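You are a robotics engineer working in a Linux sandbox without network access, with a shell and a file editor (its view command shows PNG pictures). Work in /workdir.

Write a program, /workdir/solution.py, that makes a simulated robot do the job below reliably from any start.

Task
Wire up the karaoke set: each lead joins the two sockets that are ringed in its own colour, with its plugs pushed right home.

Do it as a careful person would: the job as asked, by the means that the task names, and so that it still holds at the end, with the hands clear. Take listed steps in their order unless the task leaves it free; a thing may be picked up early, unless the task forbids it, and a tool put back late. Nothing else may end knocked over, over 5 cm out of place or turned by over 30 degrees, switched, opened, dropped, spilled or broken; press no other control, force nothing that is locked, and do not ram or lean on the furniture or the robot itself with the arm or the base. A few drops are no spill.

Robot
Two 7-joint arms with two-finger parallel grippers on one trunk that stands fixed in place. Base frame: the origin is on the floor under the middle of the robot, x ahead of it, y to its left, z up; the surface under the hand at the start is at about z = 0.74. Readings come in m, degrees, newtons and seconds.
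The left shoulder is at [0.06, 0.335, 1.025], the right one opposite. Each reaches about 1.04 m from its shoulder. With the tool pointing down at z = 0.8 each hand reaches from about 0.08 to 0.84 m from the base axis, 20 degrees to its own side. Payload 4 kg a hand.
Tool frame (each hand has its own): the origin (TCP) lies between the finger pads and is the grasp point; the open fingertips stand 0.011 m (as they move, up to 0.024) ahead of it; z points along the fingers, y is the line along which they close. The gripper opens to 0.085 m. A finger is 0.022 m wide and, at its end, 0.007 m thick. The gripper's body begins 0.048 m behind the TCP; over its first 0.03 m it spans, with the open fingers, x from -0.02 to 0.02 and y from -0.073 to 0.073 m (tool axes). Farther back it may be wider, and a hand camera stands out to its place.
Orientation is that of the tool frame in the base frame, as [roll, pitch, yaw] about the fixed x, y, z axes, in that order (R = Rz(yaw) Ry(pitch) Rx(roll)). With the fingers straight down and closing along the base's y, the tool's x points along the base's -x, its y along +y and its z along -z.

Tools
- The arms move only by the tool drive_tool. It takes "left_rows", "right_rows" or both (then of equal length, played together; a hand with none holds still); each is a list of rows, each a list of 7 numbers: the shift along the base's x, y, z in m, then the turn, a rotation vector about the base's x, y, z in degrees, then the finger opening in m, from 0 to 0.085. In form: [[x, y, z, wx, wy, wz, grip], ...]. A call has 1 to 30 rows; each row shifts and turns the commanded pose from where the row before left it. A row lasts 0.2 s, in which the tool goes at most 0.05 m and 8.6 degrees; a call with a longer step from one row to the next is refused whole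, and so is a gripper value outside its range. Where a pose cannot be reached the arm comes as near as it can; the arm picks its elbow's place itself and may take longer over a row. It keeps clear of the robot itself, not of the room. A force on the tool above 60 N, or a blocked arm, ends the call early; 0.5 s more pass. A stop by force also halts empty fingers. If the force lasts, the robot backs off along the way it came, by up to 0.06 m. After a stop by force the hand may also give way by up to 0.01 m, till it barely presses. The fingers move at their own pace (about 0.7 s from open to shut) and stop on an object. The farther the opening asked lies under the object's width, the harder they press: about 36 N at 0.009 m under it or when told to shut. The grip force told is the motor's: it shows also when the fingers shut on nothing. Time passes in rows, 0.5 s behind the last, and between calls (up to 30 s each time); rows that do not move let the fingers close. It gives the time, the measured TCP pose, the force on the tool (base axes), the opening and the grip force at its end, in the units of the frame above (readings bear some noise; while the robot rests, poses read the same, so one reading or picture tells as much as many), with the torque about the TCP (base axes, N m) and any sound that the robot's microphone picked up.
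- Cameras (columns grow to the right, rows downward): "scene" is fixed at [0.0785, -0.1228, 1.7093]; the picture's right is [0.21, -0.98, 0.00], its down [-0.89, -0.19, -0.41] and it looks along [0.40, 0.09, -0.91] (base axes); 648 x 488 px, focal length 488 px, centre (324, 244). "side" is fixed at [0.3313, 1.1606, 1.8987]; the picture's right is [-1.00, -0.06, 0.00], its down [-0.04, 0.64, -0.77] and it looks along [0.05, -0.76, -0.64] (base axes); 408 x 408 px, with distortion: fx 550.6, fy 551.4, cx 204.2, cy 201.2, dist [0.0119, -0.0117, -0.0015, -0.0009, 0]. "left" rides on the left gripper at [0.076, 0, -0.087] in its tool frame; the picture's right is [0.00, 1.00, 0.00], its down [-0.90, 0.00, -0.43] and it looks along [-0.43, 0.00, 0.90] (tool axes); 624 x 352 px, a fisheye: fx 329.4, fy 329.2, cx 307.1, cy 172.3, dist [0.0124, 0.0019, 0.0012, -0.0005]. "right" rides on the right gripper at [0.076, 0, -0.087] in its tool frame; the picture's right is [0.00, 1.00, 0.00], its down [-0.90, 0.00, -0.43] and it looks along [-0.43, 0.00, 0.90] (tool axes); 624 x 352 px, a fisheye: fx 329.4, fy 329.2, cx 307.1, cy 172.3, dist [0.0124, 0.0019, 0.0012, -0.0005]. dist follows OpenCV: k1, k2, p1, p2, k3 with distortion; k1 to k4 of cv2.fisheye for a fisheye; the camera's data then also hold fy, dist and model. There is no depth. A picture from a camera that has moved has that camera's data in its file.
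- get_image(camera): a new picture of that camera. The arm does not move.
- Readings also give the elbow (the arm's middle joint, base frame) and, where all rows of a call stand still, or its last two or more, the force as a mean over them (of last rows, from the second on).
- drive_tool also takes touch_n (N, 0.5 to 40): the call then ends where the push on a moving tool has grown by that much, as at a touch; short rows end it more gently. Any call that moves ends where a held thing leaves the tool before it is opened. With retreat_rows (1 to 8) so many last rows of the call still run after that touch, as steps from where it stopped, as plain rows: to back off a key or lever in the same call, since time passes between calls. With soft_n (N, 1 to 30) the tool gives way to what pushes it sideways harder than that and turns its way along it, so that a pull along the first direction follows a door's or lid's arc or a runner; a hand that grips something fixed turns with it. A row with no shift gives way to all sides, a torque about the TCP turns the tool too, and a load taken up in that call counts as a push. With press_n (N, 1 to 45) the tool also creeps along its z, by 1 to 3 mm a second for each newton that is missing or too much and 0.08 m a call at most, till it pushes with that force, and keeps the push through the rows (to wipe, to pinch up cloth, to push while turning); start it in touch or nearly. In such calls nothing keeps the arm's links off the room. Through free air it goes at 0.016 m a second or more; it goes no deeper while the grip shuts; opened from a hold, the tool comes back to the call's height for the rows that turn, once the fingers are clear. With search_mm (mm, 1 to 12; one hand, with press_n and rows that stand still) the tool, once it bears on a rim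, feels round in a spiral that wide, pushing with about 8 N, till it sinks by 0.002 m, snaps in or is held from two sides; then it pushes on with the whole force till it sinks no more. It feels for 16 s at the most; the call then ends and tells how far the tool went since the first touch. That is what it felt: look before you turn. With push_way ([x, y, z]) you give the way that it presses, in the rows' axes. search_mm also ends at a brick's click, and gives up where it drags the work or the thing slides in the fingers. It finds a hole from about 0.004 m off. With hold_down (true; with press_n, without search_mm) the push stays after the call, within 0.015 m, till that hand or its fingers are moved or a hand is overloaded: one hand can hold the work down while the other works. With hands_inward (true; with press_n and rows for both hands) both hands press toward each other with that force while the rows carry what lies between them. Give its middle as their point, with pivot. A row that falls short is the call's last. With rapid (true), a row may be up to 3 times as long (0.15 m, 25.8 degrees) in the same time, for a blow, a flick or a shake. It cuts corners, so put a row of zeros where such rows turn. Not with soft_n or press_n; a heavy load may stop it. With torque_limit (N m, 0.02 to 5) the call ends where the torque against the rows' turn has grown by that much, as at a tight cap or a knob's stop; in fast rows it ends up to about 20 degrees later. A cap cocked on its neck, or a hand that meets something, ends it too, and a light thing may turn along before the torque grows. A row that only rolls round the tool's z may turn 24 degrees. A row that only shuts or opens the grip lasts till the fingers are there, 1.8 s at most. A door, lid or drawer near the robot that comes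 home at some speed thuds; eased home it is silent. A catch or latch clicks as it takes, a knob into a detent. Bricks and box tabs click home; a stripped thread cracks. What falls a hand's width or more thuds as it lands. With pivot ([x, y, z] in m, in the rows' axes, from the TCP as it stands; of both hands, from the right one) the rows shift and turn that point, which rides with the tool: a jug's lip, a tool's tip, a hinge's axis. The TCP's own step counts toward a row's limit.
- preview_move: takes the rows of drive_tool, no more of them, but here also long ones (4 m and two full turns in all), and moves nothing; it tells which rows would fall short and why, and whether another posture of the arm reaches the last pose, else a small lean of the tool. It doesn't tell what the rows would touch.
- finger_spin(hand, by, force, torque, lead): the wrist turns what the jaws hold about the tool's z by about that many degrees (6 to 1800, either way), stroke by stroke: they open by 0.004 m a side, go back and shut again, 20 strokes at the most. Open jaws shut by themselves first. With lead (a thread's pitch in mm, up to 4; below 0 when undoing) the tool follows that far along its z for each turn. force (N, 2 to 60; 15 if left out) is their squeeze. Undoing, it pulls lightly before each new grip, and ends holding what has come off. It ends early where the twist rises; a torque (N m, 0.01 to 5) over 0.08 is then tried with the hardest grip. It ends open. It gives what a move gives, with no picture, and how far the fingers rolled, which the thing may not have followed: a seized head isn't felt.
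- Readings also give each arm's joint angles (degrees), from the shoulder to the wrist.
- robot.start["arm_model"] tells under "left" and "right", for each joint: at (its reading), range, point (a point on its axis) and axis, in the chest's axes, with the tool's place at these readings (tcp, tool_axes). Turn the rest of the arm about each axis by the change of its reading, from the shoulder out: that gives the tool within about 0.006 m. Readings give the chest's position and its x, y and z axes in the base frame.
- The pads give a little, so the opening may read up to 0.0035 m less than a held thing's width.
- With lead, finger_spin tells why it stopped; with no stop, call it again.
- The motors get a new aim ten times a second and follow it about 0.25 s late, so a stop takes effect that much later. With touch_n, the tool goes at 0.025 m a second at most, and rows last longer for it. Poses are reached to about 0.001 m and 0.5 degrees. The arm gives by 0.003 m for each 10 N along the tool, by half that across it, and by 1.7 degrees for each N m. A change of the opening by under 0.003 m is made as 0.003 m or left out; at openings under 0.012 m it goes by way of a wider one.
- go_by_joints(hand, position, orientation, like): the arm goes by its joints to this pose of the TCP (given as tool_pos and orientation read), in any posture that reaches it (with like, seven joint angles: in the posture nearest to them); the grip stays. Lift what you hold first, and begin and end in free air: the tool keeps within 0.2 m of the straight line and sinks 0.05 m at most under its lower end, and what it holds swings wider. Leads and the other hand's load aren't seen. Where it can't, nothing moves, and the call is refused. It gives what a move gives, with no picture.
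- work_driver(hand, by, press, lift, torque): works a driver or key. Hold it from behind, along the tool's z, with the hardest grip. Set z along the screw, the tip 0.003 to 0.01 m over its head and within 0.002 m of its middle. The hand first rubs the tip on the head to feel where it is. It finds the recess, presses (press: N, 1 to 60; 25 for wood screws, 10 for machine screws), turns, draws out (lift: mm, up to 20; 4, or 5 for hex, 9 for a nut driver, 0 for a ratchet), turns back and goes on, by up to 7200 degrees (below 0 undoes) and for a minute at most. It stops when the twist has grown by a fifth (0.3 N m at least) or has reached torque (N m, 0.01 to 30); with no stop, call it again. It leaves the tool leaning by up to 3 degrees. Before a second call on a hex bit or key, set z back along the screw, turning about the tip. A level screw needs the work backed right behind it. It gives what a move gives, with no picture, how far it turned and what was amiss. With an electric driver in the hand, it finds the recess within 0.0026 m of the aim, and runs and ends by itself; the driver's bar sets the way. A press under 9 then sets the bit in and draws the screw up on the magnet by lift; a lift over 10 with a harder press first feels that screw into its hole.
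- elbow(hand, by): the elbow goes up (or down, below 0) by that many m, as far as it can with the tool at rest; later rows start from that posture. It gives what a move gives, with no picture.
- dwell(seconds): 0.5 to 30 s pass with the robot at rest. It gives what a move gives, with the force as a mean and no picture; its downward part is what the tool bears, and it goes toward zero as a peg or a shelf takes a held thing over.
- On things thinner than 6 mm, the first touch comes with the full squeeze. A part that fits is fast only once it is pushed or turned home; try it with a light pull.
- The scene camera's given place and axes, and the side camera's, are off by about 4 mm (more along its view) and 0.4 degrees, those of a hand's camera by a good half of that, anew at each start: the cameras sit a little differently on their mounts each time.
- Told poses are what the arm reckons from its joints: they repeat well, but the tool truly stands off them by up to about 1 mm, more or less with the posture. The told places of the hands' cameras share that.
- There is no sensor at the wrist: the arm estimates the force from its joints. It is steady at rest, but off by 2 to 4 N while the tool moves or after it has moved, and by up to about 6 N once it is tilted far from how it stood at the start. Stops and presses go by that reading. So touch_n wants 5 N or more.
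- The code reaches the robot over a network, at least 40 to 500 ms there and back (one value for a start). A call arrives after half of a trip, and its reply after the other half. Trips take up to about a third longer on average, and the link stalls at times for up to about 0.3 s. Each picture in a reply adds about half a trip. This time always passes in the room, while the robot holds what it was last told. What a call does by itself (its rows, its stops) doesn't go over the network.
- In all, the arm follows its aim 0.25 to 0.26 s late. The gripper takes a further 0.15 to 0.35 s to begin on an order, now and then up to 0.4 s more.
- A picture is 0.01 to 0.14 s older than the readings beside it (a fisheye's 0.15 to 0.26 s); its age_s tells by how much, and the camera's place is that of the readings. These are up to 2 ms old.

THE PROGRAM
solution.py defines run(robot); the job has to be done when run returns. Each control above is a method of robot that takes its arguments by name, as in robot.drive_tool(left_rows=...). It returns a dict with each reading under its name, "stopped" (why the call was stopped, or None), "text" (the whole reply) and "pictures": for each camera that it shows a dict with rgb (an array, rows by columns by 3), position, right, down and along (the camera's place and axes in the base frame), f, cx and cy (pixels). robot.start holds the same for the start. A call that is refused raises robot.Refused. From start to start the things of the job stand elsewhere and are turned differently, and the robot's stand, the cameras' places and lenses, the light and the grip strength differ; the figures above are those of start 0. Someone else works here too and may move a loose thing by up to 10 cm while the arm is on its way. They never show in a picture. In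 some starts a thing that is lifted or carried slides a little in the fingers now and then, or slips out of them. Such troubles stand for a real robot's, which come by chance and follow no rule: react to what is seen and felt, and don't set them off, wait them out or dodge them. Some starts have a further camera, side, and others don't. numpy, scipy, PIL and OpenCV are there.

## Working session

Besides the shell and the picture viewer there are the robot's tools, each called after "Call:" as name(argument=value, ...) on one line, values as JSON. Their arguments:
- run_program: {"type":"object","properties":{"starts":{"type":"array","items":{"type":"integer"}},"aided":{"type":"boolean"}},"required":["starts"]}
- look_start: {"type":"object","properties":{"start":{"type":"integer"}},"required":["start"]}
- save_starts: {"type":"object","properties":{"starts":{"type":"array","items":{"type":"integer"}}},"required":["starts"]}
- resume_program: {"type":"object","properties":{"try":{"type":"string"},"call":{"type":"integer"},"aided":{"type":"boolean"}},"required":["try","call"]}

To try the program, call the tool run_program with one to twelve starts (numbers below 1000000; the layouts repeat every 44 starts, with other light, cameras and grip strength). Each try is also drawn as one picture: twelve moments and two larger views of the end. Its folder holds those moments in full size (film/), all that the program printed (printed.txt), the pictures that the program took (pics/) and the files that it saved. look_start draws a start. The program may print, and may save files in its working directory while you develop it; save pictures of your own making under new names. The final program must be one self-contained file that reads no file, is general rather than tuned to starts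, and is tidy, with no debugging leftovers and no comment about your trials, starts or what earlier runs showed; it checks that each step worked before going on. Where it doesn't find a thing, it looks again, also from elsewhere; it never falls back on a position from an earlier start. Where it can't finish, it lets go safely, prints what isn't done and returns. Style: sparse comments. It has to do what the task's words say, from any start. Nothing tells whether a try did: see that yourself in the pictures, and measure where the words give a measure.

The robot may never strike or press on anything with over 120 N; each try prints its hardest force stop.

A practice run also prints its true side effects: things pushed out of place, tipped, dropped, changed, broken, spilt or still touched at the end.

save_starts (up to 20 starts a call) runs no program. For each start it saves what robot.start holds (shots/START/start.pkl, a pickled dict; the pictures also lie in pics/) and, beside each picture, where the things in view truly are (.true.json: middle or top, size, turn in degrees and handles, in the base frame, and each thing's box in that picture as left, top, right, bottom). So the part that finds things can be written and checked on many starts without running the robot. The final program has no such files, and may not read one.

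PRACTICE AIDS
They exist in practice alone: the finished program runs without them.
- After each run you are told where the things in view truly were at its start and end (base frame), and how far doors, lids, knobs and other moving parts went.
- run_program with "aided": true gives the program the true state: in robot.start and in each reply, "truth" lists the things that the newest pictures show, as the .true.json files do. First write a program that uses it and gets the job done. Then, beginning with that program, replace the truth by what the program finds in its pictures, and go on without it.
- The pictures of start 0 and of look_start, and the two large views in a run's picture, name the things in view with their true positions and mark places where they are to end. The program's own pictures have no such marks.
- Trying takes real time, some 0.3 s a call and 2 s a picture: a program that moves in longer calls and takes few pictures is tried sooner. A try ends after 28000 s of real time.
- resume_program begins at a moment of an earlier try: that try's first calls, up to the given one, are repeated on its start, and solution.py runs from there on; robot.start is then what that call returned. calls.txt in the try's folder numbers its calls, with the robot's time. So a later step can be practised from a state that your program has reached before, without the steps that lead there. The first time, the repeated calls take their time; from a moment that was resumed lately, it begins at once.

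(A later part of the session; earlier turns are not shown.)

View /workdir/runs/016_start1/film.png

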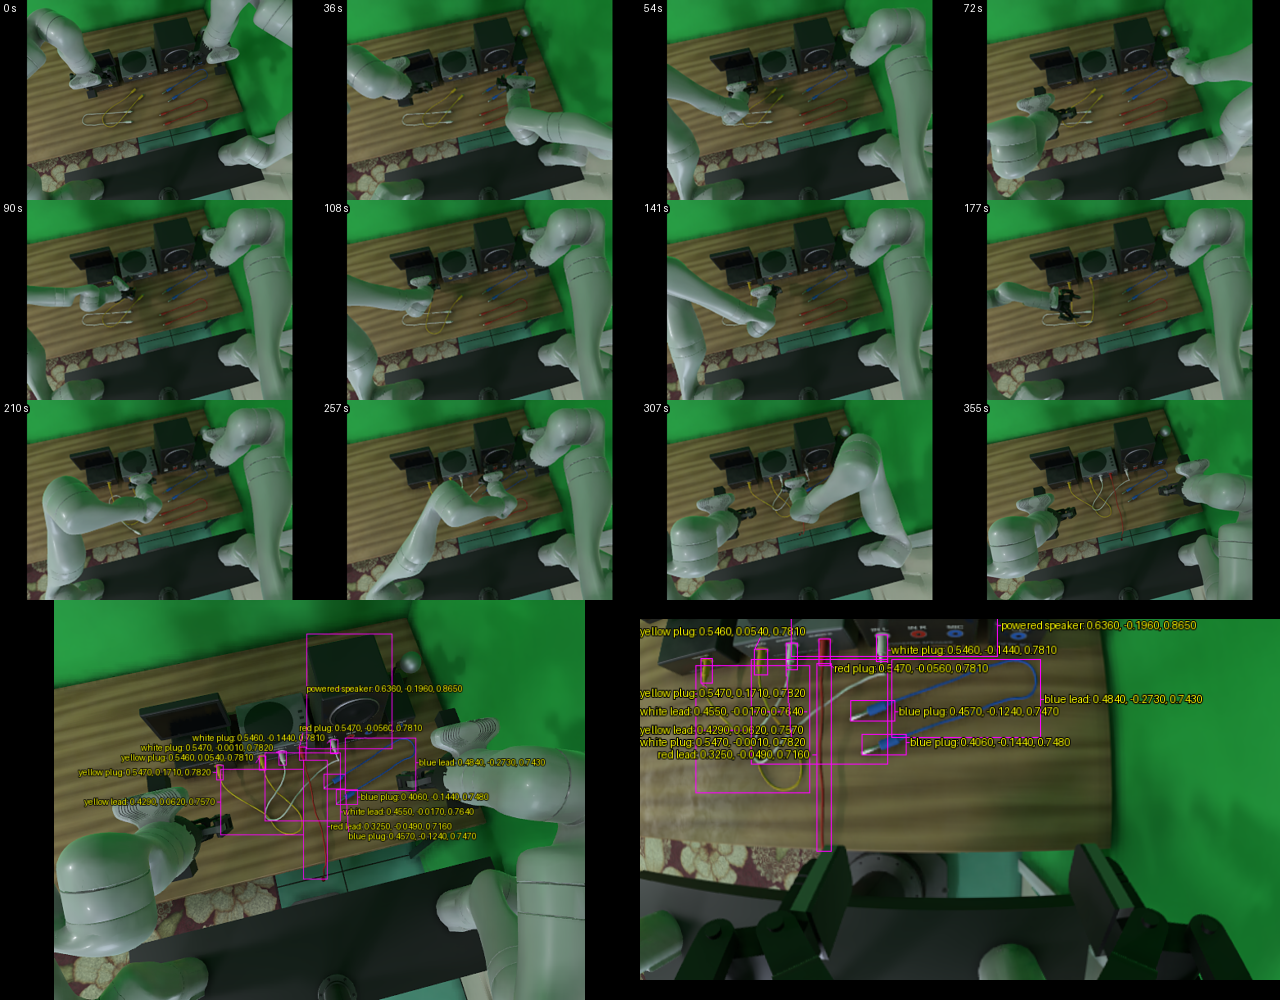

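```bash
cd /workdir; ls; wc -l src/*; cat mk.sh; cat lg.sh; cat dbg.py; cat src/a_geom.py src/b_arm.py
```

```text
core.py
data.py
dbg.py
e1.py
e2.py
e3.py
e4.py
ex2.py
exlib.py
lg.sh
lib.py
mk.sh
mont.py
pics
runs
sh.py
shots
solution.py
src
st.py
start0
tp.py
tpv.py
tv.py
v
   75 src/a_geom.py
  180 src/b_arm.py
  209 src/c_see.py
  123 src/d_set.py
  108 src/e_bot.py
  338 src/f_job.py
 1033 total
#!/bin/bash
cd /workdir; cat src/[a-f]_*.py > core.py
if [ "$1" = final ]; then cp core.py solution.py; else cat core.py dbg.py $1 > solution.py; fi
python -c "import ast;ast.parse(open('solution.py').read())"; wc -l core.py
#!/bin/bash
# brief log
grep -E '^(!!|- (survey|choose|push|find_row|back_up|sight|look_at|set_down|move_aside|check_seat)|Traceback|  File|\w*Error)|stopped|thud' runs/$1/log.txt | cut -c1-${2:-170}


# ======== debug wrapper ========
import pickle as _pk, time as _tm, traceback as _tb, builtins as _bi
np.set_printoptions(precision=4, suppress=True, linewidth=200)
_LOG = []; _ST = []; _F = open('log.txt', 'w'); _TRUTH = {}
def _w(*a): _bi.print(*a, file=_F, flush=True)
_short = []
def print(*a):
    _w('!!', *a); _short.append(' '.join(map(str, a))[:90])
_call = Body.call
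def _c(self, tool, **k):
    r = _call(self, tool, **k); self.n = getattr(self, 'n', 0) + 1
    h = k.get('hand') or k.get('camera') or ('left' if 'left_rows' in k else 'right')
    tag = '>'.join(_ST)
    if tool == 'get_image':
        pic = dict(r['pictures'][h]); pic['rgb'] = cv2.imencode('.png', pic['rgb'])[1]
        _LOG.append((self.n, tag, h, pic, {a: b for a, b in self.read.items() if a not in ('pictures', 'arm_model', 'truth')}, r.get('truth')))
        _w(self.n, tag, 'PIC', len(_LOG) - 1, h)
    elif h in HANDS:
        L = self.read
        ex = [l for l in r['text'].split('\n') if l.split(':')[0] not in self.robot.start and 'allow a turn' not in l and 'so far' not in l and 'mean force' not in l]
        _w(self.n, tag, h[0], tool[:2], 't', L['clock'], L[h + '_tool_pos'], L[h + '_orientation'], 'F', L[h + '_ft_force'], 'g', L[h + '_grip_width'], L[h + '_grip_force'],
           ([round(x) for x in L[h + '_joint angles']], round(float(np.abs(self.joints(h) - k['like']).max()), 1)) if tool[:2] == 'go' else '', r['stopped'] or '', ex or '')
    return r
Body.call = _c
def _d(v):
    if isinstance(v, Plug): return f'<{v.colour} {v.front[:2].round(4).tolist()} h{v.heading:.0f} s{v.score:.2f}>'
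    if isinstance(v, Device): return f'<{v.name} {v.place[:2].round(4).tolist()} h{v.heading:.1f}>'
    if isinstance(v, Socket): return f'<{v.colour}@{v.device.name} {v.place[:2].round(4).tolist()}>'
    if isinstance(v, (list, tuple)): return '[' + ' '.join(_d(x) for x in v) + ']' if len(v) < 12 else '..'
    if isinstance(v, float): return f'{v:.4f}'
    return str(v) if isinstance(v, (str, int, bool, type(None))) else '_'
def _wrap(name):
    f = getattr(Job, name)
    def g(self, *a, **k):
        _ST.append(name); t = _tm.process_time(); _w('+', name, _d(a))
        try:
            r = f(self, *a, **k)
            _w('-', name, _d(r), _d([x for x in a if isinstance(x, (Device, Socket))]), f'cpu {_tm.process_time() - t:.1f}',
               (_d(self.devices), 'wall', round(self.wall, 3), 'edge', round(self.edge, 3)) if name == 'find_row' else '', self.skew if name == 'pick' else '')
            if name == 'push_from_behind': _short.append(f'behind {r}')
            return r
        finally: _ST.pop()
    setattr(Job, name, g)
for _n in 'find_row sight survey back_up choose look_at pick push push_from_behind plug_in let_go move_aside set_down check_seat'.split():
    if hasattr(Job, _n): _wrap(_n)
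_run = run
def run(robot):
    try: _run(robot)
    except Exception: _w(_tb.format_exc()); _short.append('CRASH ' + _tb.format_exc()[-300:])
    _pk.dump(_LOG, open('log.pkl', 'wb'))
    _bi.print(' | '.join(_short)[:700], f'cpu {_tm.process_time():.0f}')
"""Wires up the karaoke set: each lead is plugged into the two sockets of its colour."""
import cv2
import numpy as np
from scipy import ndimage
from scipy.sparse.csgraph import dijkstra
from scipy.spatial.transform import Rotation

UP = np.array([0.0, 0.0, 1.0])
HANDS = ("left", "right")
TABLE = 0.74
SOCKET_Z = TABLE + 0.042
COLOURS = ("yellow", "white", "red", "blue")
PIN = {"yellow": 0.010, "white": 0.010, "red": 0.010, "blue": 0.030}
RADIUS = {"yellow": 0.0065, "white": 0.0065, "red": 0.0065, "blue": 0.0075}
BODY = 0.028
DEPTH = 0.15
WIDE, AJAR, SHUT = 0.085, 0.03, 0.0
CAMERA = np.array([0.076, 0.0, -0.087])


# ---------------------------------------------------------------- geometry

def unit(v):
    v = np.asarray(v, float)
    return v / np.linalg.norm(v, axis=-1, keepdims=True)


def wrap(degrees):
    return (degrees + 180.0) % 360.0 - 180.0


def ahead(heading):
    return np.array([np.cos(np.radians(heading)), np.sin(np.radians(heading)), 0.0])


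def beside(heading):
    return ahead(heading + 90.0)


def heading_of(v):
    return float(np.degrees(np.arctan2(v[1], v[0])))


def turn(axis, degrees):
    return Rotation.from_rotvec(np.asarray(axis) * np.radians(degrees)).as_matrix()


def turn_between(a, b):
    return Rotation.from_matrix(b @ np.swapaxes(a, -1, -2)).as_rotvec(degrees=True)


def hand_axes(heading, tilt, roll=0.0):
    """Fingers tilted from straight down toward the heading, the camera on that side."""
    a, t = ahead(heading), np.radians(tilt)
    z, x = a * np.sin(t) - UP * np.cos(t), a * np.cos(t) + UP * np.sin(t)
    return turn(a, roll) @ np.column_stack([x, np.cross(z, x), z])


def between(a, b, step=0.04, degrees=12.0):
    """Poses (place, axes, opening) from after a up to b."""
    w = turn_between(a[1], b[1])
    n = int(max(1, np.ceil(np.linalg.norm(b[0] - a[0]) / step), np.ceil(np.linalg.norm(w) / degrees)))
    return [(a[0] + (b[0] - a[0]) * k / n, turn(w, k / n) @ a[1], b[2]) for k in range(1, n + 1)]


def shifted(pose, by, opening=None):
    return pose[0] + by, pose[1], pose[2] if opening is None else opening


def grid(*axes):
    return np.stack(np.meshgrid(*axes, indexing="ij"), -1).reshape(-1, len(axes))


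def span(half, step):
    return np.arange(-round(half / step), round(half / step) + 1) * step

# ---------------------------------------------------------------- arms

# Balls that cover the shut hand, in the tool frame: x, y, z, radius; and their shift as it opens.
HAND_BALLS = np.array([
    [0, 0.004, 0.012, 0.013], [0, -0.004, 0.012, 0.013],
    [0, 0.030, -0.030, 0.022], [0, -0.030, -0.030, 0.022],
    [0, 0.040, -0.060, 0.022], [0, -0.040, -0.060, 0.022],
    [0, 0, -0.090, 0.042], [0, 0, -0.130, 0.046],
    [0.082, 0, -0.098, 0.024], [-0.045, 0, -0.110, 0.028],
    [0.062, 0.028, -0.155, 0.022], [0.062, -0.028, -0.155, 0.022]])
SPREAD = np.r_[[[0, side * y, z] for y, z in ((0.5, -0.12), (0.28, -0.08), (0.12, 0)) for side in (1, -1)], np.zeros((6, 3))]
# Balls along the links: first joint, second joint, share of the way, radius.
LINK_BALLS = [(1, 3, 0.25, 0.06), (1, 3, 0.5, 0.055), (1, 3, 0.75, 0.06), (1, 3, 1.0, 0.068),
              (3, 5, 0.3, 0.055), (3, 5, 0.65, 0.05), (3, 5, 1.0, 0.06),
              (5, 6, 0.4, 0.048), (5, 6, 0.8, 0.048)]
RADII = np.r_[[b[3] for b in LINK_BALLS], HAND_BALLS[:, 3]]
SWIVELS = np.radians(np.arange(-90, 91, 6.0))


def about(axis, angles):
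    k = np.array([[0, -axis[2], axis[1]], [axis[2], 0, -axis[0]], [-axis[1], axis[0], 0]])
    return np.eye(3) + np.sin(angles)[:, None, None] * k + (1 - np.cos(angles))[:, None, None] * (k @ k)


class Arm:
    """Kinematics of one arm; joint angles come in rows, in degrees."""

    def __init__(self, model, origin, axes):
        self.limits = np.array(model["range"], float)
        self.points = np.array(model["point"]) @ axes + origin
        self.axes = unit(np.array(model["axis"]) @ axes)
        self.tcp = np.array(model["tcp"]) @ axes + origin
        self.tool = Rotation.from_matrix((np.array(model["tool_axes"]) @ axes).T).as_matrix()
        self.tcp, self.tool, self.points, self.axes = (v[0] for v in self.fk(-np.array(model["at"])))
        self.signs = np.sign(self.axes[:, 1] + self.axes[:, 2])

    def fk(self, q):
        q = np.radians(np.atleast_2d(q))
        r, t = np.tile(np.eye(3), (len(q), 1, 1)), np.zeros((len(q), 3))
        points, axes = [], []
        for i in range(7):
            points.append(r @ self.points[i] + t)
            axes.append(r @ self.axes[i])
            r = r @ about(self.axes[i], q[:, i])
            t = points[-1] - r @ self.points[i]
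        return r @ self.tcp + t, r @ self.tool, np.stack(points, 1), np.stack(axes, 1)

    def track(self, q, pose, rounds=3):
        """The least joint motion to the pose, as the controller makes it, and what is left over."""
        for k in range(rounds + 1):
            p, r, points, axes = self.fk(q)
            e = np.c_[pose[0] - p, 0.3 * np.radians(turn_between(r, pose[1]))]
            if k == rounds:
                return q, np.linalg.norm(e, axis=1)
            jt = np.concatenate([np.cross(axes, p[:, None] - points), 0.3 * axes], 2)
            dq = jt @ np.linalg.solve(np.swapaxes(jt, 1, 2) @ jt + 2e-5 * np.eye(6), e[..., None])
            q = q + np.clip(np.degrees(dq[..., 0]), -15, 15)

    def postures(self, pose):
        """Joint angles for the pose, for every place of the elbow and both ways of the wrist."""
        shoulder = self.points[1]
        upper, fore, hand = self.points[3, 2] - shoulder[2], self.points[5, 2] - self.points[3, 2], self.tcp[2] - self.points[5, 2]
        reach = pose[0] - hand * pose[1][:, 2] - shoulder
        d = np.linalg.norm(reach)
        if not upper - fore + 0.05 < d < upper + fore - 0.005:
            return np.zeros((0, 7))
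        u = reach / d
        v = unit(UP - u[2] * u)
        c = (upper ** 2 + d ** 2 - fore ** 2) / (2 * upper * d)
        e1 = u * c + np.sqrt(1 - c * c) * (np.outer(np.cos(SWIVELS), v) + np.outer(np.sin(SWIVELS), np.cross(u, v)))
        r, angles = np.tile(np.eye(3), (len(e1), 1, 1)), []
        for link in (e1, (reach - upper * e1) / fore, np.tile(pose[1][:, 2], (len(e1), 1))):
            f = np.einsum("nji,nj->ni", r, link)
            angles += [np.arctan2(f[:, 1], f[:, 0]), np.arccos(np.clip(f[:, 2], -1, 1))]
            r = r @ about(UP, angles[-2]) @ about((0, 1, 0), angles[-1])
        m = np.swapaxes(r, 1, 2) @ pose[1] @ self.tool.T
        q = np.degrees(np.column_stack(angles + [np.arctan2(m[:, 1, 0], m[:, 0, 0])])) * self.signs
        q = np.r_[q, q * [1, 1, 1, 1, 1, -1, 1] + [0, 0, 0, 0, 180, 0, 180]]
        q, miss = self.track(wrap(q), pose, 2)
        return q[(miss < 0.002) & (self.slack(q) > 1.0)]

    def slack(self, q):
        q = np.atleast_2d(q)
        room = np.minimum(q - self.limits[:, 0], self.limits[:, 1] - q)
        return (room * [1, 1, 1, 2.5, 1, 1, 1]).min(1)

    def balls(self, q, opening):
        p, r, points, _ = self.fk(q)
        links = np.stack([points[:, a] * (1 - s) + points[:, b] * s for a, b, s, _ in LINK_BALLS], 1)
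        return np.concatenate([links, p[:, None] + (HAND_BALLS[:, :3] + opening * SPREAD) @ np.swapaxes(r, 1, 2)], 1)


class Room:
    """What an arm has to keep clear of: boxes, the table, the wall on the right, the robot itself."""

    def __init__(self, arm, boxes, wall, other):
        self.arm, self.wall, self.other = arm, wall, other
        self.boxes = [(centre, turn(UP, heading), half) for centre, heading, half in boxes]

    def gaps(self, q, opening):
        """The least gaps of the links, of the hand and of the fingertips."""
        c = self.arm.balls(q, opening)
        d = np.minimum(c[..., 1] - self.wall, c[..., 2] - TABLE)
        d = np.minimum(d, np.hypot(c[..., 0], c[..., 1]) - 0.08)
        for centre, axes, half in self.boxes:
            local = np.abs((c - centre) @ axes) - half
            d = np.minimum(d, np.linalg.norm(np.maximum(local, 0), axis=-1) + np.minimum(local.max(-1), 0))
        apart = np.linalg.norm(c[:, :, None] - self.other, axis=-1) - RADII - 0.02
        d = np.minimum(d, apart.min(-1))
        own = np.linalg.norm(c[:, 6:, None] - (self.arm.points[1] - np.outer([0, 0.1, 0.2], UP)), axis=-1) - 0.065
        d[:, 6:] = np.minimum(d[:, 6:], own.min(-1))
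        d = d - RADII
        n = len(LINK_BALLS)
        return d[:, :n].min(1), d[:, n + 2:].min(1), d[:, n:n + 2].min(1)

    def cost(self, q, opening):
        links, hand, tips = self.gaps(q, opening)
        slack = self.arm.slack(q)
        cost = (np.maximum(0.06 - links, 0) / 0.02) ** 2 + (np.maximum(0.015 - hand, 0) / 0.008) ** 2
        cost += (np.maximum(20 - slack, 0) / 8) ** 2 + (q[:, 2] / 70) ** 2
        cost += 3 * np.exp(-(q[:, 5] / 15) ** 2) * np.sin(np.radians(q[:, 4])) ** 2
        return np.where((links < 0.015) | (hand < 0.002) | (tips < -0.001) | (slack < 4), np.inf, cost)

    def starts(self, poses, onward=None):
        """Postures at the first pose from which straight moves reach the others, and what each costs."""
        first = self.arm.postures(poses[0])
        q, worst = first, self.cost(first, poses[0][2]) if len(first) else np.zeros(0)
        for pose in (p for a, b in zip(poses, poses[1:]) for p in between(a, b)):
            if not np.isfinite(worst).any():
                break
            first, q, worst = (v[np.isfinite(worst)] for v in (first, q, worst))
            q, miss = self.arm.track(q, pose)
            worst = np.where(miss < 0.002, np.maximum(worst, (onward or self).cost(q, pose[2])), np.inf)
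        return first[np.isfinite(worst)], worst[np.isfinite(worst)]

    def passable(self, a, b, opening, margins, leash):
        """Whether the joints can go straight from a to b; near the ends as close as the ends are."""
        s = np.linspace(0, 1, int(np.abs(b - a).max() / 3) + 3)
        q = a + s[:, None] * (b - a)
        p = self.arm.fk(q)[0]
        line = p[0] + s[:, None] * (p[-1] - p[0])
        if np.linalg.norm(p - line, axis=1).max() > 0.15 or p[:, 2].min() < min(p[0, 2], p[-1, 2]) - 0.03:
            return False
        if leash is not None:
            reach = np.linalg.norm(p - leash, axis=1)
            if reach.max() > max(0.36, reach[0] + 0.01, reach[-1] + 0.01):
                return False
        return all((gap >= np.minimum(margin, np.minimum(gap[0] + 0.08 * s, gap[-1] + 0.08 * (1 - s)) - 0.003)).all()
                   for gap, margin in zip(self.gaps(q, opening), margins))

    def route(self, start, goals, costs, opening, margins, leash, random):
        """Postures that lead from the start to one of the goals, and which goal that is."""
        for count in (0, 50, 150):
            share = random.uniform(0, 1, (8 * count + 1, 1))
            via = start + share * (goals[random.integers(len(goals), size=len(share))] - start)
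            via += random.normal(size=via.shape) * random.uniform(4, 12 + count / 6, share.shape)
            roomy = np.all([gap > margin + 0.01 for gap, margin in zip(self.gaps(via, opening), margins)], 0)
            via = via[roomy & (self.arm.slack(via) > 6) & (np.abs(via[:, 5]) > 8)][:count]
            nodes = np.r_[[start], goals, via]
            p = self.arm.fk(nodes)[0]
            weights = 1 + np.linalg.norm(nodes[:, None] - nodes, axis=-1) / 100 + np.linalg.norm(p[:, None] - p, axis=-1) / 0.15
            weights[1:len(goals) + 1] = 0
            good = set()
            for _ in range(40 + 3 * count):
                far, back = dijkstra(weights, indices=0, return_predecessors=True)
                totals = far[1:len(goals) + 1] + costs
                if not totals.min() < (np.inf if count else costs.min() + 9):
                    break
                path = [int(totals.argmin()) + 1]
                while path[0]:
                    path.insert(0, int(back[path[0]]))
                for i, j in zip(path, path[1:]):
                    if (i, j) not in good and not self.passable(nodes[i], nodes[j], opening, margins, leash):
                        weights[i, j] = 0
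                        break
                    good.add((i, j))
                else:
                    return nodes[path[1:]], path[-1] - 1
        return None, None
```

```bash
cd /workdir; cat src/c_see.py src/d_set.py
```

```text
# ---------------------------------------------------------------- seeing

# Red and blue against green, in log colours, for each of COLOURS.
RING_TINTS = np.array([[0.08, -0.9], [-0.06, -0.02], [0.8, -0.14], [-0.47, 0.5]])


def lookup(image, columns, rows, outside):
    shape = columns.shape
    pad = -columns.size % 1024
    u, v = (np.pad(c.ravel(), (0, pad)).reshape(-1, 1024).astype(np.float32) for c in (columns, rows))
    out = cv2.remap(image, u, v, cv2.INTER_LINEAR, borderValue=(outside,) * 4)
    return out.reshape((-1,) + image.shape[2:])[:columns.size].reshape(shape + image.shape[2:])


def peaks(score, size, least, most):
    spots = np.argwhere((score == ndimage.maximum_filter(score, size)) & (score > least))
    return sorted(map(tuple, spots), key=lambda s: -score[s])[:most]


class View:
    """A picture of a hand's fisheye camera, in log colours."""

    def __init__(self, picture, open_hand=True):
        self.eye = np.array(picture["position"], float)
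        self.axes = np.array([picture[k] for k in ("right", "down", "along")], float)
        self.lens = picture
        self.image = np.log(cv2.GaussianBlur(picture["rgb"].astype(np.float32), (0, 0), 0.6) + 8)
        if open_hand:
            rows, columns = np.indices(self.image.shape[:2])
            u, v = np.abs(columns - picture["cx"]) / picture["f"], (rows - picture["cy"]) / picture["f"]
            self.image[(u > 0.28) & (v > np.clip(u - 0.35, 0.1, 0.3))] = 0.0

    def at(self, points):
        """The colour at each point; very dark where the picture does not show it."""
        x, y, z = np.moveaxis(((points - self.eye) @ self.axes.T).astype(np.float32), -1, 0)
        r = np.hypot(x, y) + 1e-9
        angle = np.arctan2(r, z)
        scale = angle * np.polyval(np.r_[self.lens["dist"][::-1], 1.0], angle ** 2) / r
        return lookup(self.image, self.lens["cx"] + self.lens["f"] * scale * x,
                      self.lens["cy"] + self.lens["fy"] * scale * y, 0.0)

    def finger_offset(self):
        """How far the camera sits to the right of the plane midway between the nearly shut fingers."""
        edges = np.abs(cv2.Sobel(self.image.mean(-1), cv2.CV_32F, 1, 0))
        middles = self.lens["cx"] + span(18, 0.25)
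        c, v, u = np.meshgrid(middles, self.lens["cy"] + np.arange(15, 90), np.arange(5, 45), indexing="ij")
        left, right = (np.sqrt(lookup(edges, c + side * u, v, 0.0)) for side in (-1, 1))
        score = (left * right).sum((1, 2)) / np.sqrt((left ** 2).sum((1, 2)) * (right ** 2).sum((1, 2)))
        return float(self.lens["cx"] - middles[score.argmax()]) * 0.118 / self.lens["f"]

    def onto(self, point, z):
        """Where the point seems to lie on the level z."""
        return self.eye + (point - self.eye) * (z - self.eye[2]) / (point[2] - self.eye[2])

    def ring_fit(self, places, heading, n):
        """How much like a socket's ring each place is, and the ring's colour."""
        angles = (np.arange(n) + 0.5) * 2 * np.pi / n
        circle = np.outer(np.cos(angles), beside(heading)) + np.outer(np.sin(angles), UP)
        seen = self.at(places[:, None] + np.r_[0.0075 * circle, 0.0145 * circle, np.zeros((1, 3))])
        panel = np.median(seen[:, n:2 * n], 1)
        tint = seen[:, :n].mean(1) - panel
        level = np.einsum("nkc,nc->nk", seen - panel[:, None], unit(tint + 1e-6))
        ring, rim = level[:, :n], level[:, n:2 * n]
        score = ring.mean(1) - ring.std(1) - rim.mean(1) - 0.5 * rim.std(1) + 0.5 * (ring.mean(1) - level[:, -1])
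        likely = (np.abs(panel[:, 0] - panel[:, 2]) < 0.5) & (seen.min((1, 2)) > 1.5) & (tint.max(1) > 0.3)
        return np.where(likely, score / (np.linalg.norm(tint, axis=1) + 0.4), 0.0), panel + tint

    def rings(self, low, high):
        """Rings at socket height between two corners: (score, colour, place), best first."""
        xs, ys = np.arange(low[0], high[0], 0.0015), np.arange(low[1], high[1], 0.003)
        places = grid(xs, ys, [SOCKET_Z])
        inside = (self.at(places)[:, 0] > 1.5) & (places[:, 0] > self.eye[0] + 0.01)
        score = np.zeros(len(places))
        if inside.any():
            score[inside] = np.max([self.ring_fit(places[inside], h, 8)[0] for h in (-25, 0, 25)], 0)
        found = []
        for i, j in peaks(score.reshape(len(xs), len(ys)), (15, 9), 0.3, 24):
            near = np.array([xs[i], ys[j], SOCKET_Z]) + grid(span(0.004, 0.0004), span(0.004, 0.0004), [0])
            fit, tints = max((self.ring_fit(near, h, 16) for h in (-25, 0, 25)), key=lambda f: f[0].max())
            weight = np.maximum(fit - 0.8 * fit.max(), 0)
            r, g, b = tints[fit.argmax()]
            off = np.linalg.norm(RING_TINTS - [r - g, max(b - g, -1.0)], axis=1)
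            if fit.max() > 0.45 and off.min() < 0.5 and max(r, g, b) > 4.2:
                found.append((float(fit.max()), COLOURS[off.argmin()], weight @ near / weight.sum()))
        return sorted(found, key=lambda f: -f[0])

    def panel_heading(self, socket, left, right):
        """The heading at which the top edge and the lettering of a low panel come out level."""
        points = grid(np.linspace(right + 0.005, left - 0.005, 48), np.arange(0.011, 0.046, 0.0007))
        best = 0.0
        for half, step in ((45.0, 1.0), (1.6, 0.2)):
            tries = best + span(half, step)
            seen = self.at(np.array([socket + points @ [beside(h), UP] for h in tries]))
            rise = np.diff(seen.mean(-1).reshape(len(tries), 48, -1), axis=2)
            score = (np.clip(rise, -0.15, 0.15).mean(1) ** 2).sum(1)
            best = tries[score.argmax()]
        weight = np.maximum(score - 0.95 * score.max(), 0)
        return float(weight @ tries / weight.sum())


def strip(back, front, near, far, step=0.0015):
    """Points to the left of a plug's axis, measured from the middle of its body."""
    return grid(np.linspace(back, front, int((front - back) / step) + 2), np.linspace(near, far, int((far - near) / step) + 2))


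def both(points):
    return np.r_[points, points * [1, -1]]


class Plug:
    """A plug seen from above: the middle of its body and the way its pin points."""

    def __init__(self, colour, middle, heading, score):
        self.colour, self.middle, self.heading, self.score = colour, middle, wrap(heading), score
        self.front = middle + BODY / 2 * ahead(heading)
        self.pose = np.r_[middle[:2], heading]

    def covers(self, point):
        along, across = (point - self.middle) @ ahead(self.heading), (point - self.middle) @ beside(self.heading)
        return -0.03 < along < BODY / 2 + PIN[self.colour] and abs(across) < 0.008


class Plan:
    """One level of a view, seen from above: how strongly each lead's colour stands out from the table."""

    def __init__(self, view, low, high, z, step=0.001):
        self.view, self.low, self.z, self.step = view, np.array(low[:2]), z, step
        xs, ys = np.arange(low[0], high[0], step), np.arange(low[1], high[1], step)
        seen = view.at(grid(xs, ys, [z])).reshape(len(xs), len(ys), 3)
        shown = cv2.erode((seen[..., 0] > 2.0).astype(np.float32), np.ones((3, 3)))
        warmth, green = (seen[..., 0] + seen[..., 1]) / 2 - seen[..., 2], seen[..., 1] - seen[..., 0]
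        wood = (warmth > 0.15) & (np.abs(green) < 0.3) & (seen[..., 1] > 3.5)
        table = np.median(seen[wood], 0) if wood.any() else np.full(3, 4.4)
        for blur, slack in ((0.03, 1.8), (0.015, 1.2)):
            d = seen - table
            wood = ((np.abs(d[..., 1] + 0.1 * slack) < 0.35 * slack) & (np.abs(d[..., 0] - d[..., 1]) < 0.15 * slack)
                    & (np.abs(d[..., 2] - d[..., 1]) < 0.15 * slack)).astype(np.float32)
            size = (int(blur / step) * 2 + 1,) * 2
            share, total = (cv2.blur(cv2.blur(m, size), size) for m in (wood, d * wood[..., None]))
            table = table + total / (share[..., None] + 0.02)
        r, g, b = np.moveaxis(np.exp(seen - table).astype(np.float32), -1, 0)
        warm = (r + g) / 2
        maps = (np.minimum(np.minimum(r, g) - b, 1.5 * r - 0.6) / 0.75, np.minimum(b - warm + 0.4 * np.maximum(g - 1.1, 0), 2 * r - 1.2),
                (r - g) / 0.7, (b - 2 * r) / 2.0)
        self.maps = {colour: np.clip(m, 0, 1.5) * shown for colour, m in zip(COLOURS, maps)}
        self.maps.update(wood=wood, shown=shown)

    def read(self, name, poses, points):
        """The map at the points of each pose (x, y, heading)."""
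        poses = np.atleast_2d(poses)
        c, s = np.cos(np.radians(poses[:, 2:])), np.sin(np.radians(poses[:, 2:]))
        x = poses[:, :1] + c * points[:, 0] - s * points[:, 1]
        y = poses[:, 1:2] + s * points[:, 0] + c * points[:, 1]
        return lookup(self.maps[name], (y - self.low[1]) / self.step, (x - self.low[0]) / self.step, 0.0)

    def plug_fit(self, colour, poses, level):
        def mean(points):
            return np.clip(self.read(colour, poses, points) / level * 1.6 - 0.2, 0, 1).mean(1)

        r, end, pin = RADIUS[colour], BODY / 2, PIN[colour]
        side, flank = strip(-end + 0.001, end - 0.001, 0.003, r - 0.001), strip(-end, end, r + 0.0015, r + 0.004)
        left, right = mean(side), mean(side * [1, -1])
        body = 0.35 * np.minimum(left, right) + 0.2 * (left + right) + 0.25 * mean(both(strip(-end, end, 0.0005, 0.002)))
        around = 0.7 * mean(both(flank)) + 0.25 * mean(both(strip(end + 0.001, end + 0.005, 0.0035, r)))
        around += 0.15 * mean(both(strip(-end - 0.01, -end - 0.002, 0.005, r + 0.001)))
        cable = mean(both(strip(-end - 0.02, -end - 0.002, 0.0005, 0.0012)))
        beyond = mean(both(strip(end + (pin + 0.002 if colour == "white" else 0.003), end + 0.022, 0.0005, 0.0015)))
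        return body * (0.7 + 0.3 * cable) - around - 0.25 * beyond

    def refine(self, colour, pose, level):
        for steps in (grid(span(0.005, 0.001), span(0.002, 0.001), span(10, 2.5)),
                      grid(span(0.0016, 0.0004), span(0.0009, 0.0003), span(4, 1.0))):
            poses = pose + np.c_[steps[:, :2] @ [ahead(pose[2])[:2], beside(pose[2])[:2]], steps[:, 2]]
            fit = self.plug_fit(colour, poses, level)
            weight = np.maximum(fit - fit.max() + 0.02, 0)
            pose = weight @ poses / weight.sum()
        return Plug(colour, np.r_[pose[:2], self.z], pose[2], float(fit.max()))

    def edge(self, axis, share):
        """Where the wood begins along x or y, if the view shows that."""
        shown, wood = self.maps["shown"].sum(1 - axis), (self.maps["wood"] * self.maps["shown"]).sum(1 - axis)
        k = int(np.cumsum(wood - share * shown).argmin())
        return self.low[axis] + k * self.step if shown[:k].sum() * self.step ** 2 > 0.001 else None

    def plugs(self):
        """The plugs that show in full, best first."""
        found = sorted((p for colour in COLOURS for p in self.candidates(colour)), key=lambda p: -p.score)
        return [p for k, p in enumerate(found) if not any(q.covers(p.middle) for q in found[:k])]

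    def candidates(self, colour):
        blob = cv2.morphologyEx(cv2.GaussianBlur(self.maps[colour], (0, 0), 0.001 / self.step), cv2.MORPH_OPEN,
                                cv2.getStructuringElement(cv2.MORPH_ELLIPSE, (int(0.007 / self.step) | 1,) * 2))
        blob = cv2.GaussianBlur(blob, (0, 0), 0.005 / self.step)
        found = []
        for spot in peaks(blob, int(0.02 / self.step), 0.12, 16):
            pose = np.r_[self.low + self.step * np.array(spot), 0.0]
            level = max(0.45, float(np.percentile(self.read(colour, pose, both(strip(-0.005, 0.005, 0, 0.005))), 65)))
            steps = grid(span(0.008, 0.004), span(175, 7))
            poses = pose + np.c_[steps[:, :1] * np.c_[np.cos(np.radians(steps[:, 1])), np.sin(np.radians(steps[:, 1]))], steps[:, 1]]
            fit = self.plug_fit(colour, poses, level)
            if fit.max() > 0.25:
                pose = poses[fit.argmax()]
                plug = max((self.refine(colour, pose + [0, 0, flip], level) for flip in (0, 180)), key=lambda p: p.score)
                shown = self.read("shown", plug.pose, both(strip(-0.024, 0.018, 0, 0.008, 0.003))).min()
                if plug.score > 0.4 and shown > 0.5:
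                    found.append(plug)
        return found


# ---------------------------------------------------------------- the set

class Setback(Exception):
    """A step did not work; the job goes on from a fresh look."""


class Socket:
    def __init__(self, device, colour, offset):
        self.device, self.colour, self.offset = device, colour, offset
        self.filled = False

    @property
    def place(self):
        return self.device.place + self.offset * beside(self.device.heading)

    def __str__(self):
        return f"the {self.colour} socket of the {self.device.name}"


class Device:
    """A unit of the row. Its place is the middle of its panel, at socket height."""

    def __init__(self, name, half_width, offsets, blocks, push_tilt, push_opening):
        self.name, self.half_width, self.offsets, self.blocks = name, half_width, offsets, blocks
        self.push_tilt, self.push_opening = push_tilt, push_opening
        self.place, self.heading, self.sockets, self.backed, self.pushes = None, 0.0, [], False, 0

    def boxes(self):
        foot, a = np.r_[self.place[:2], TABLE], ahead(self.heading)
        boxes = [(foot + a * (near + far) / 2 + UP * (low + high) / 2, self.heading, np.array([(far - near) / 2, half, (high - low) / 2]))
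                 for near, far, half, low, high in self.blocks]
        return boxes + [(s.place - 0.022 * a, self.heading, np.array([0.022, 0.007, 0.007])) for s in self.sockets if s.filled]

    def hides(self, point):
        return (point - self.place) @ ahead(self.heading) > 0 and abs((point - self.place) @ beside(self.heading)) < self.half_width + 0.03

    def locate(self, view, rings):
        """Takes its pose from rings (socket, place) that the view shows."""
        socket, place = rings[0]
        if len(rings) > 1:
            way = (rings[-1][1] - place) / (rings[-1][0].offset - socket.offset)
            self.heading = heading_of(way) - 90.0
        elif len(self.sockets) == 1:
            self.heading = view.panel_heading(place, self.half_width - socket.offset, -self.half_width - socket.offset)
        self.place = np.mean([place - socket.offset * beside(self.heading) for socket, place in rings], 0)

    def push_path(self, rail):
        """Hand poses that turn it square with one fingertip, following its panel, and slide it to the rail."""
        side = 1.0 if self.heading > 0 else -1.0
        lever, tilt = self.push_opening / 2 + 0.004, np.radians(self.push_tilt)
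        lead = tip_reach(self.push_opening) * np.sin(tilt) + 0.011 * np.cos(tilt)
        height = TABLE + 0.018 + tip_reach(self.push_opening) * np.cos(tilt) + 0.011 * np.sin(tilt)
        spread = (DEPTH ** 2 + 4 * self.half_width ** 2) / 13.5

        def pose(centre, h, press):
            tip = centre - (DEPTH / 2 - press) * ahead(h) + side * lever * beside(h)
            place = tip - lead * ahead(h / 2) - side * lever * beside(h / 2)
            return np.r_[place[:2], height], hand_axes(h / 2, self.push_tilt), self.push_opening

        def corner(h):
            return DEPTH / 2 * ahead(h) - side * self.half_width * beside(h)

        centre = self.place + DEPTH / 2 * ahead(self.heading)
        poses = [shifted(pose(centre, self.heading, -0.04), 0.04 * UP), pose(centre, self.heading, -0.015), pose(centre, self.heading, 0.003)]
        headings = np.linspace(self.heading, 0, int(abs(self.heading) / 3) + 2)
        for before, h in zip(headings, headings[1:]):
            free = centre + ahead(h) * spread / lever * np.radians(abs(before - h))
            centre = free if (free + corner(h))[0] < rail else centre + corner(before) - corner(h)
            poses.append(pose(centre, h, 0.005))
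        return poses + [shifted(poses[-1], ahead(0) * (rail - DEPTH / 2 - centre[0]))]


def karaoke_set():
    """The units from left to right. Blocks: from and to what depth, half width, from and to what height."""
    return [Device("screen", 0.075, [-0.03], [(0, DEPTH, 0.075, 0, 0.074), (0.07, 0.13, 0.0925, 0.08, 0.225)], 40, WIDE),
            Device("player", 0.095, [0.055, 0.0, -0.055], [(0, DEPTH, 0.095, 0, 0.074)], 40, 0.045),
            Device("speaker", 0.0825, [0.054, 0.0, -0.054], [(0, DEPTH, 0.0825, 0, 0.25), (-0.006, 0, 0.065, 0.08, 0.23)], 55, 0.045),
            Device("microphone", 0.04, [0.0], [(0, DEPTH, 0.04, 0, 0.074), (0.07, 0.13, 0.012, 0.07, 0.2),
                                               (0.02, 0.1, 0.03, 0.18, 0.275)], 35, 0.042)]


def tip_reach(opening):
    """How far the fingertips stand ahead of the TCP."""
    return 0.024 - 0.013 * (opening / WIDE) ** 2.5


def pinch_pose(point, heading, tilt):
    """The hand whose fingers' lowest corners all but touch the table beside the point."""
    t = np.radians(tilt)
    place = point - ahead(heading) * (0.024 * np.sin(t) - 0.011 * np.cos(t))
    return np.r_[place[:2], TABLE + 0.0007 + 0.024 * np.cos(t) + 0.011 * abs(np.sin(t))], hand_axes(heading, tilt), AJAR


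def grasp_pose(plug, tilt):
    """The fingers on the plug's body, their front corners just behind its front."""
    return pinch_pose(plug.front - ahead(plug.heading) * (0.003 + 0.022 * np.cos(np.radians(tilt))), plug.heading, tilt)


def view_pose(target, heading, elevation, distance):
    axes = hand_axes(heading, 115.5 - elevation)
    return target - axes @ (distance * unit([-0.43, 0, 0.9]) + CAMERA), axes, WIDE


class Hold:
    """How a plug lies in the hand."""

    def __init__(self, plug, pose):
        self.colour = plug.colour
        self.offset = (plug.front - pose[0]) @ pose[1] * [1, 0, 1]
        self.tilt = float(np.degrees(np.arctan2(pose[1][2, 0], -pose[1][2, 2])))
        self.flip = 0.0 if pose[1][:, 0] @ ahead(plug.heading) > 0 else 180.0

    def pose(self, front, heading, roll=0.0):
        axes = hand_axes(heading + self.flip, self.tilt, roll)
        return front - axes @ self.offset, axes, SHUT

    def way_in(self, socket, roll):
        """Arrival, the pin before the socket, and home."""
        home, a = self.pose(socket.place, socket.device.heading, roll), ahead(socket.device.heading)
        before = shifted(home, -a * (PIN[self.colour] + 0.02))
        return [shifted(before, 0.04 * UP - 0.025 * a), before, home]
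```

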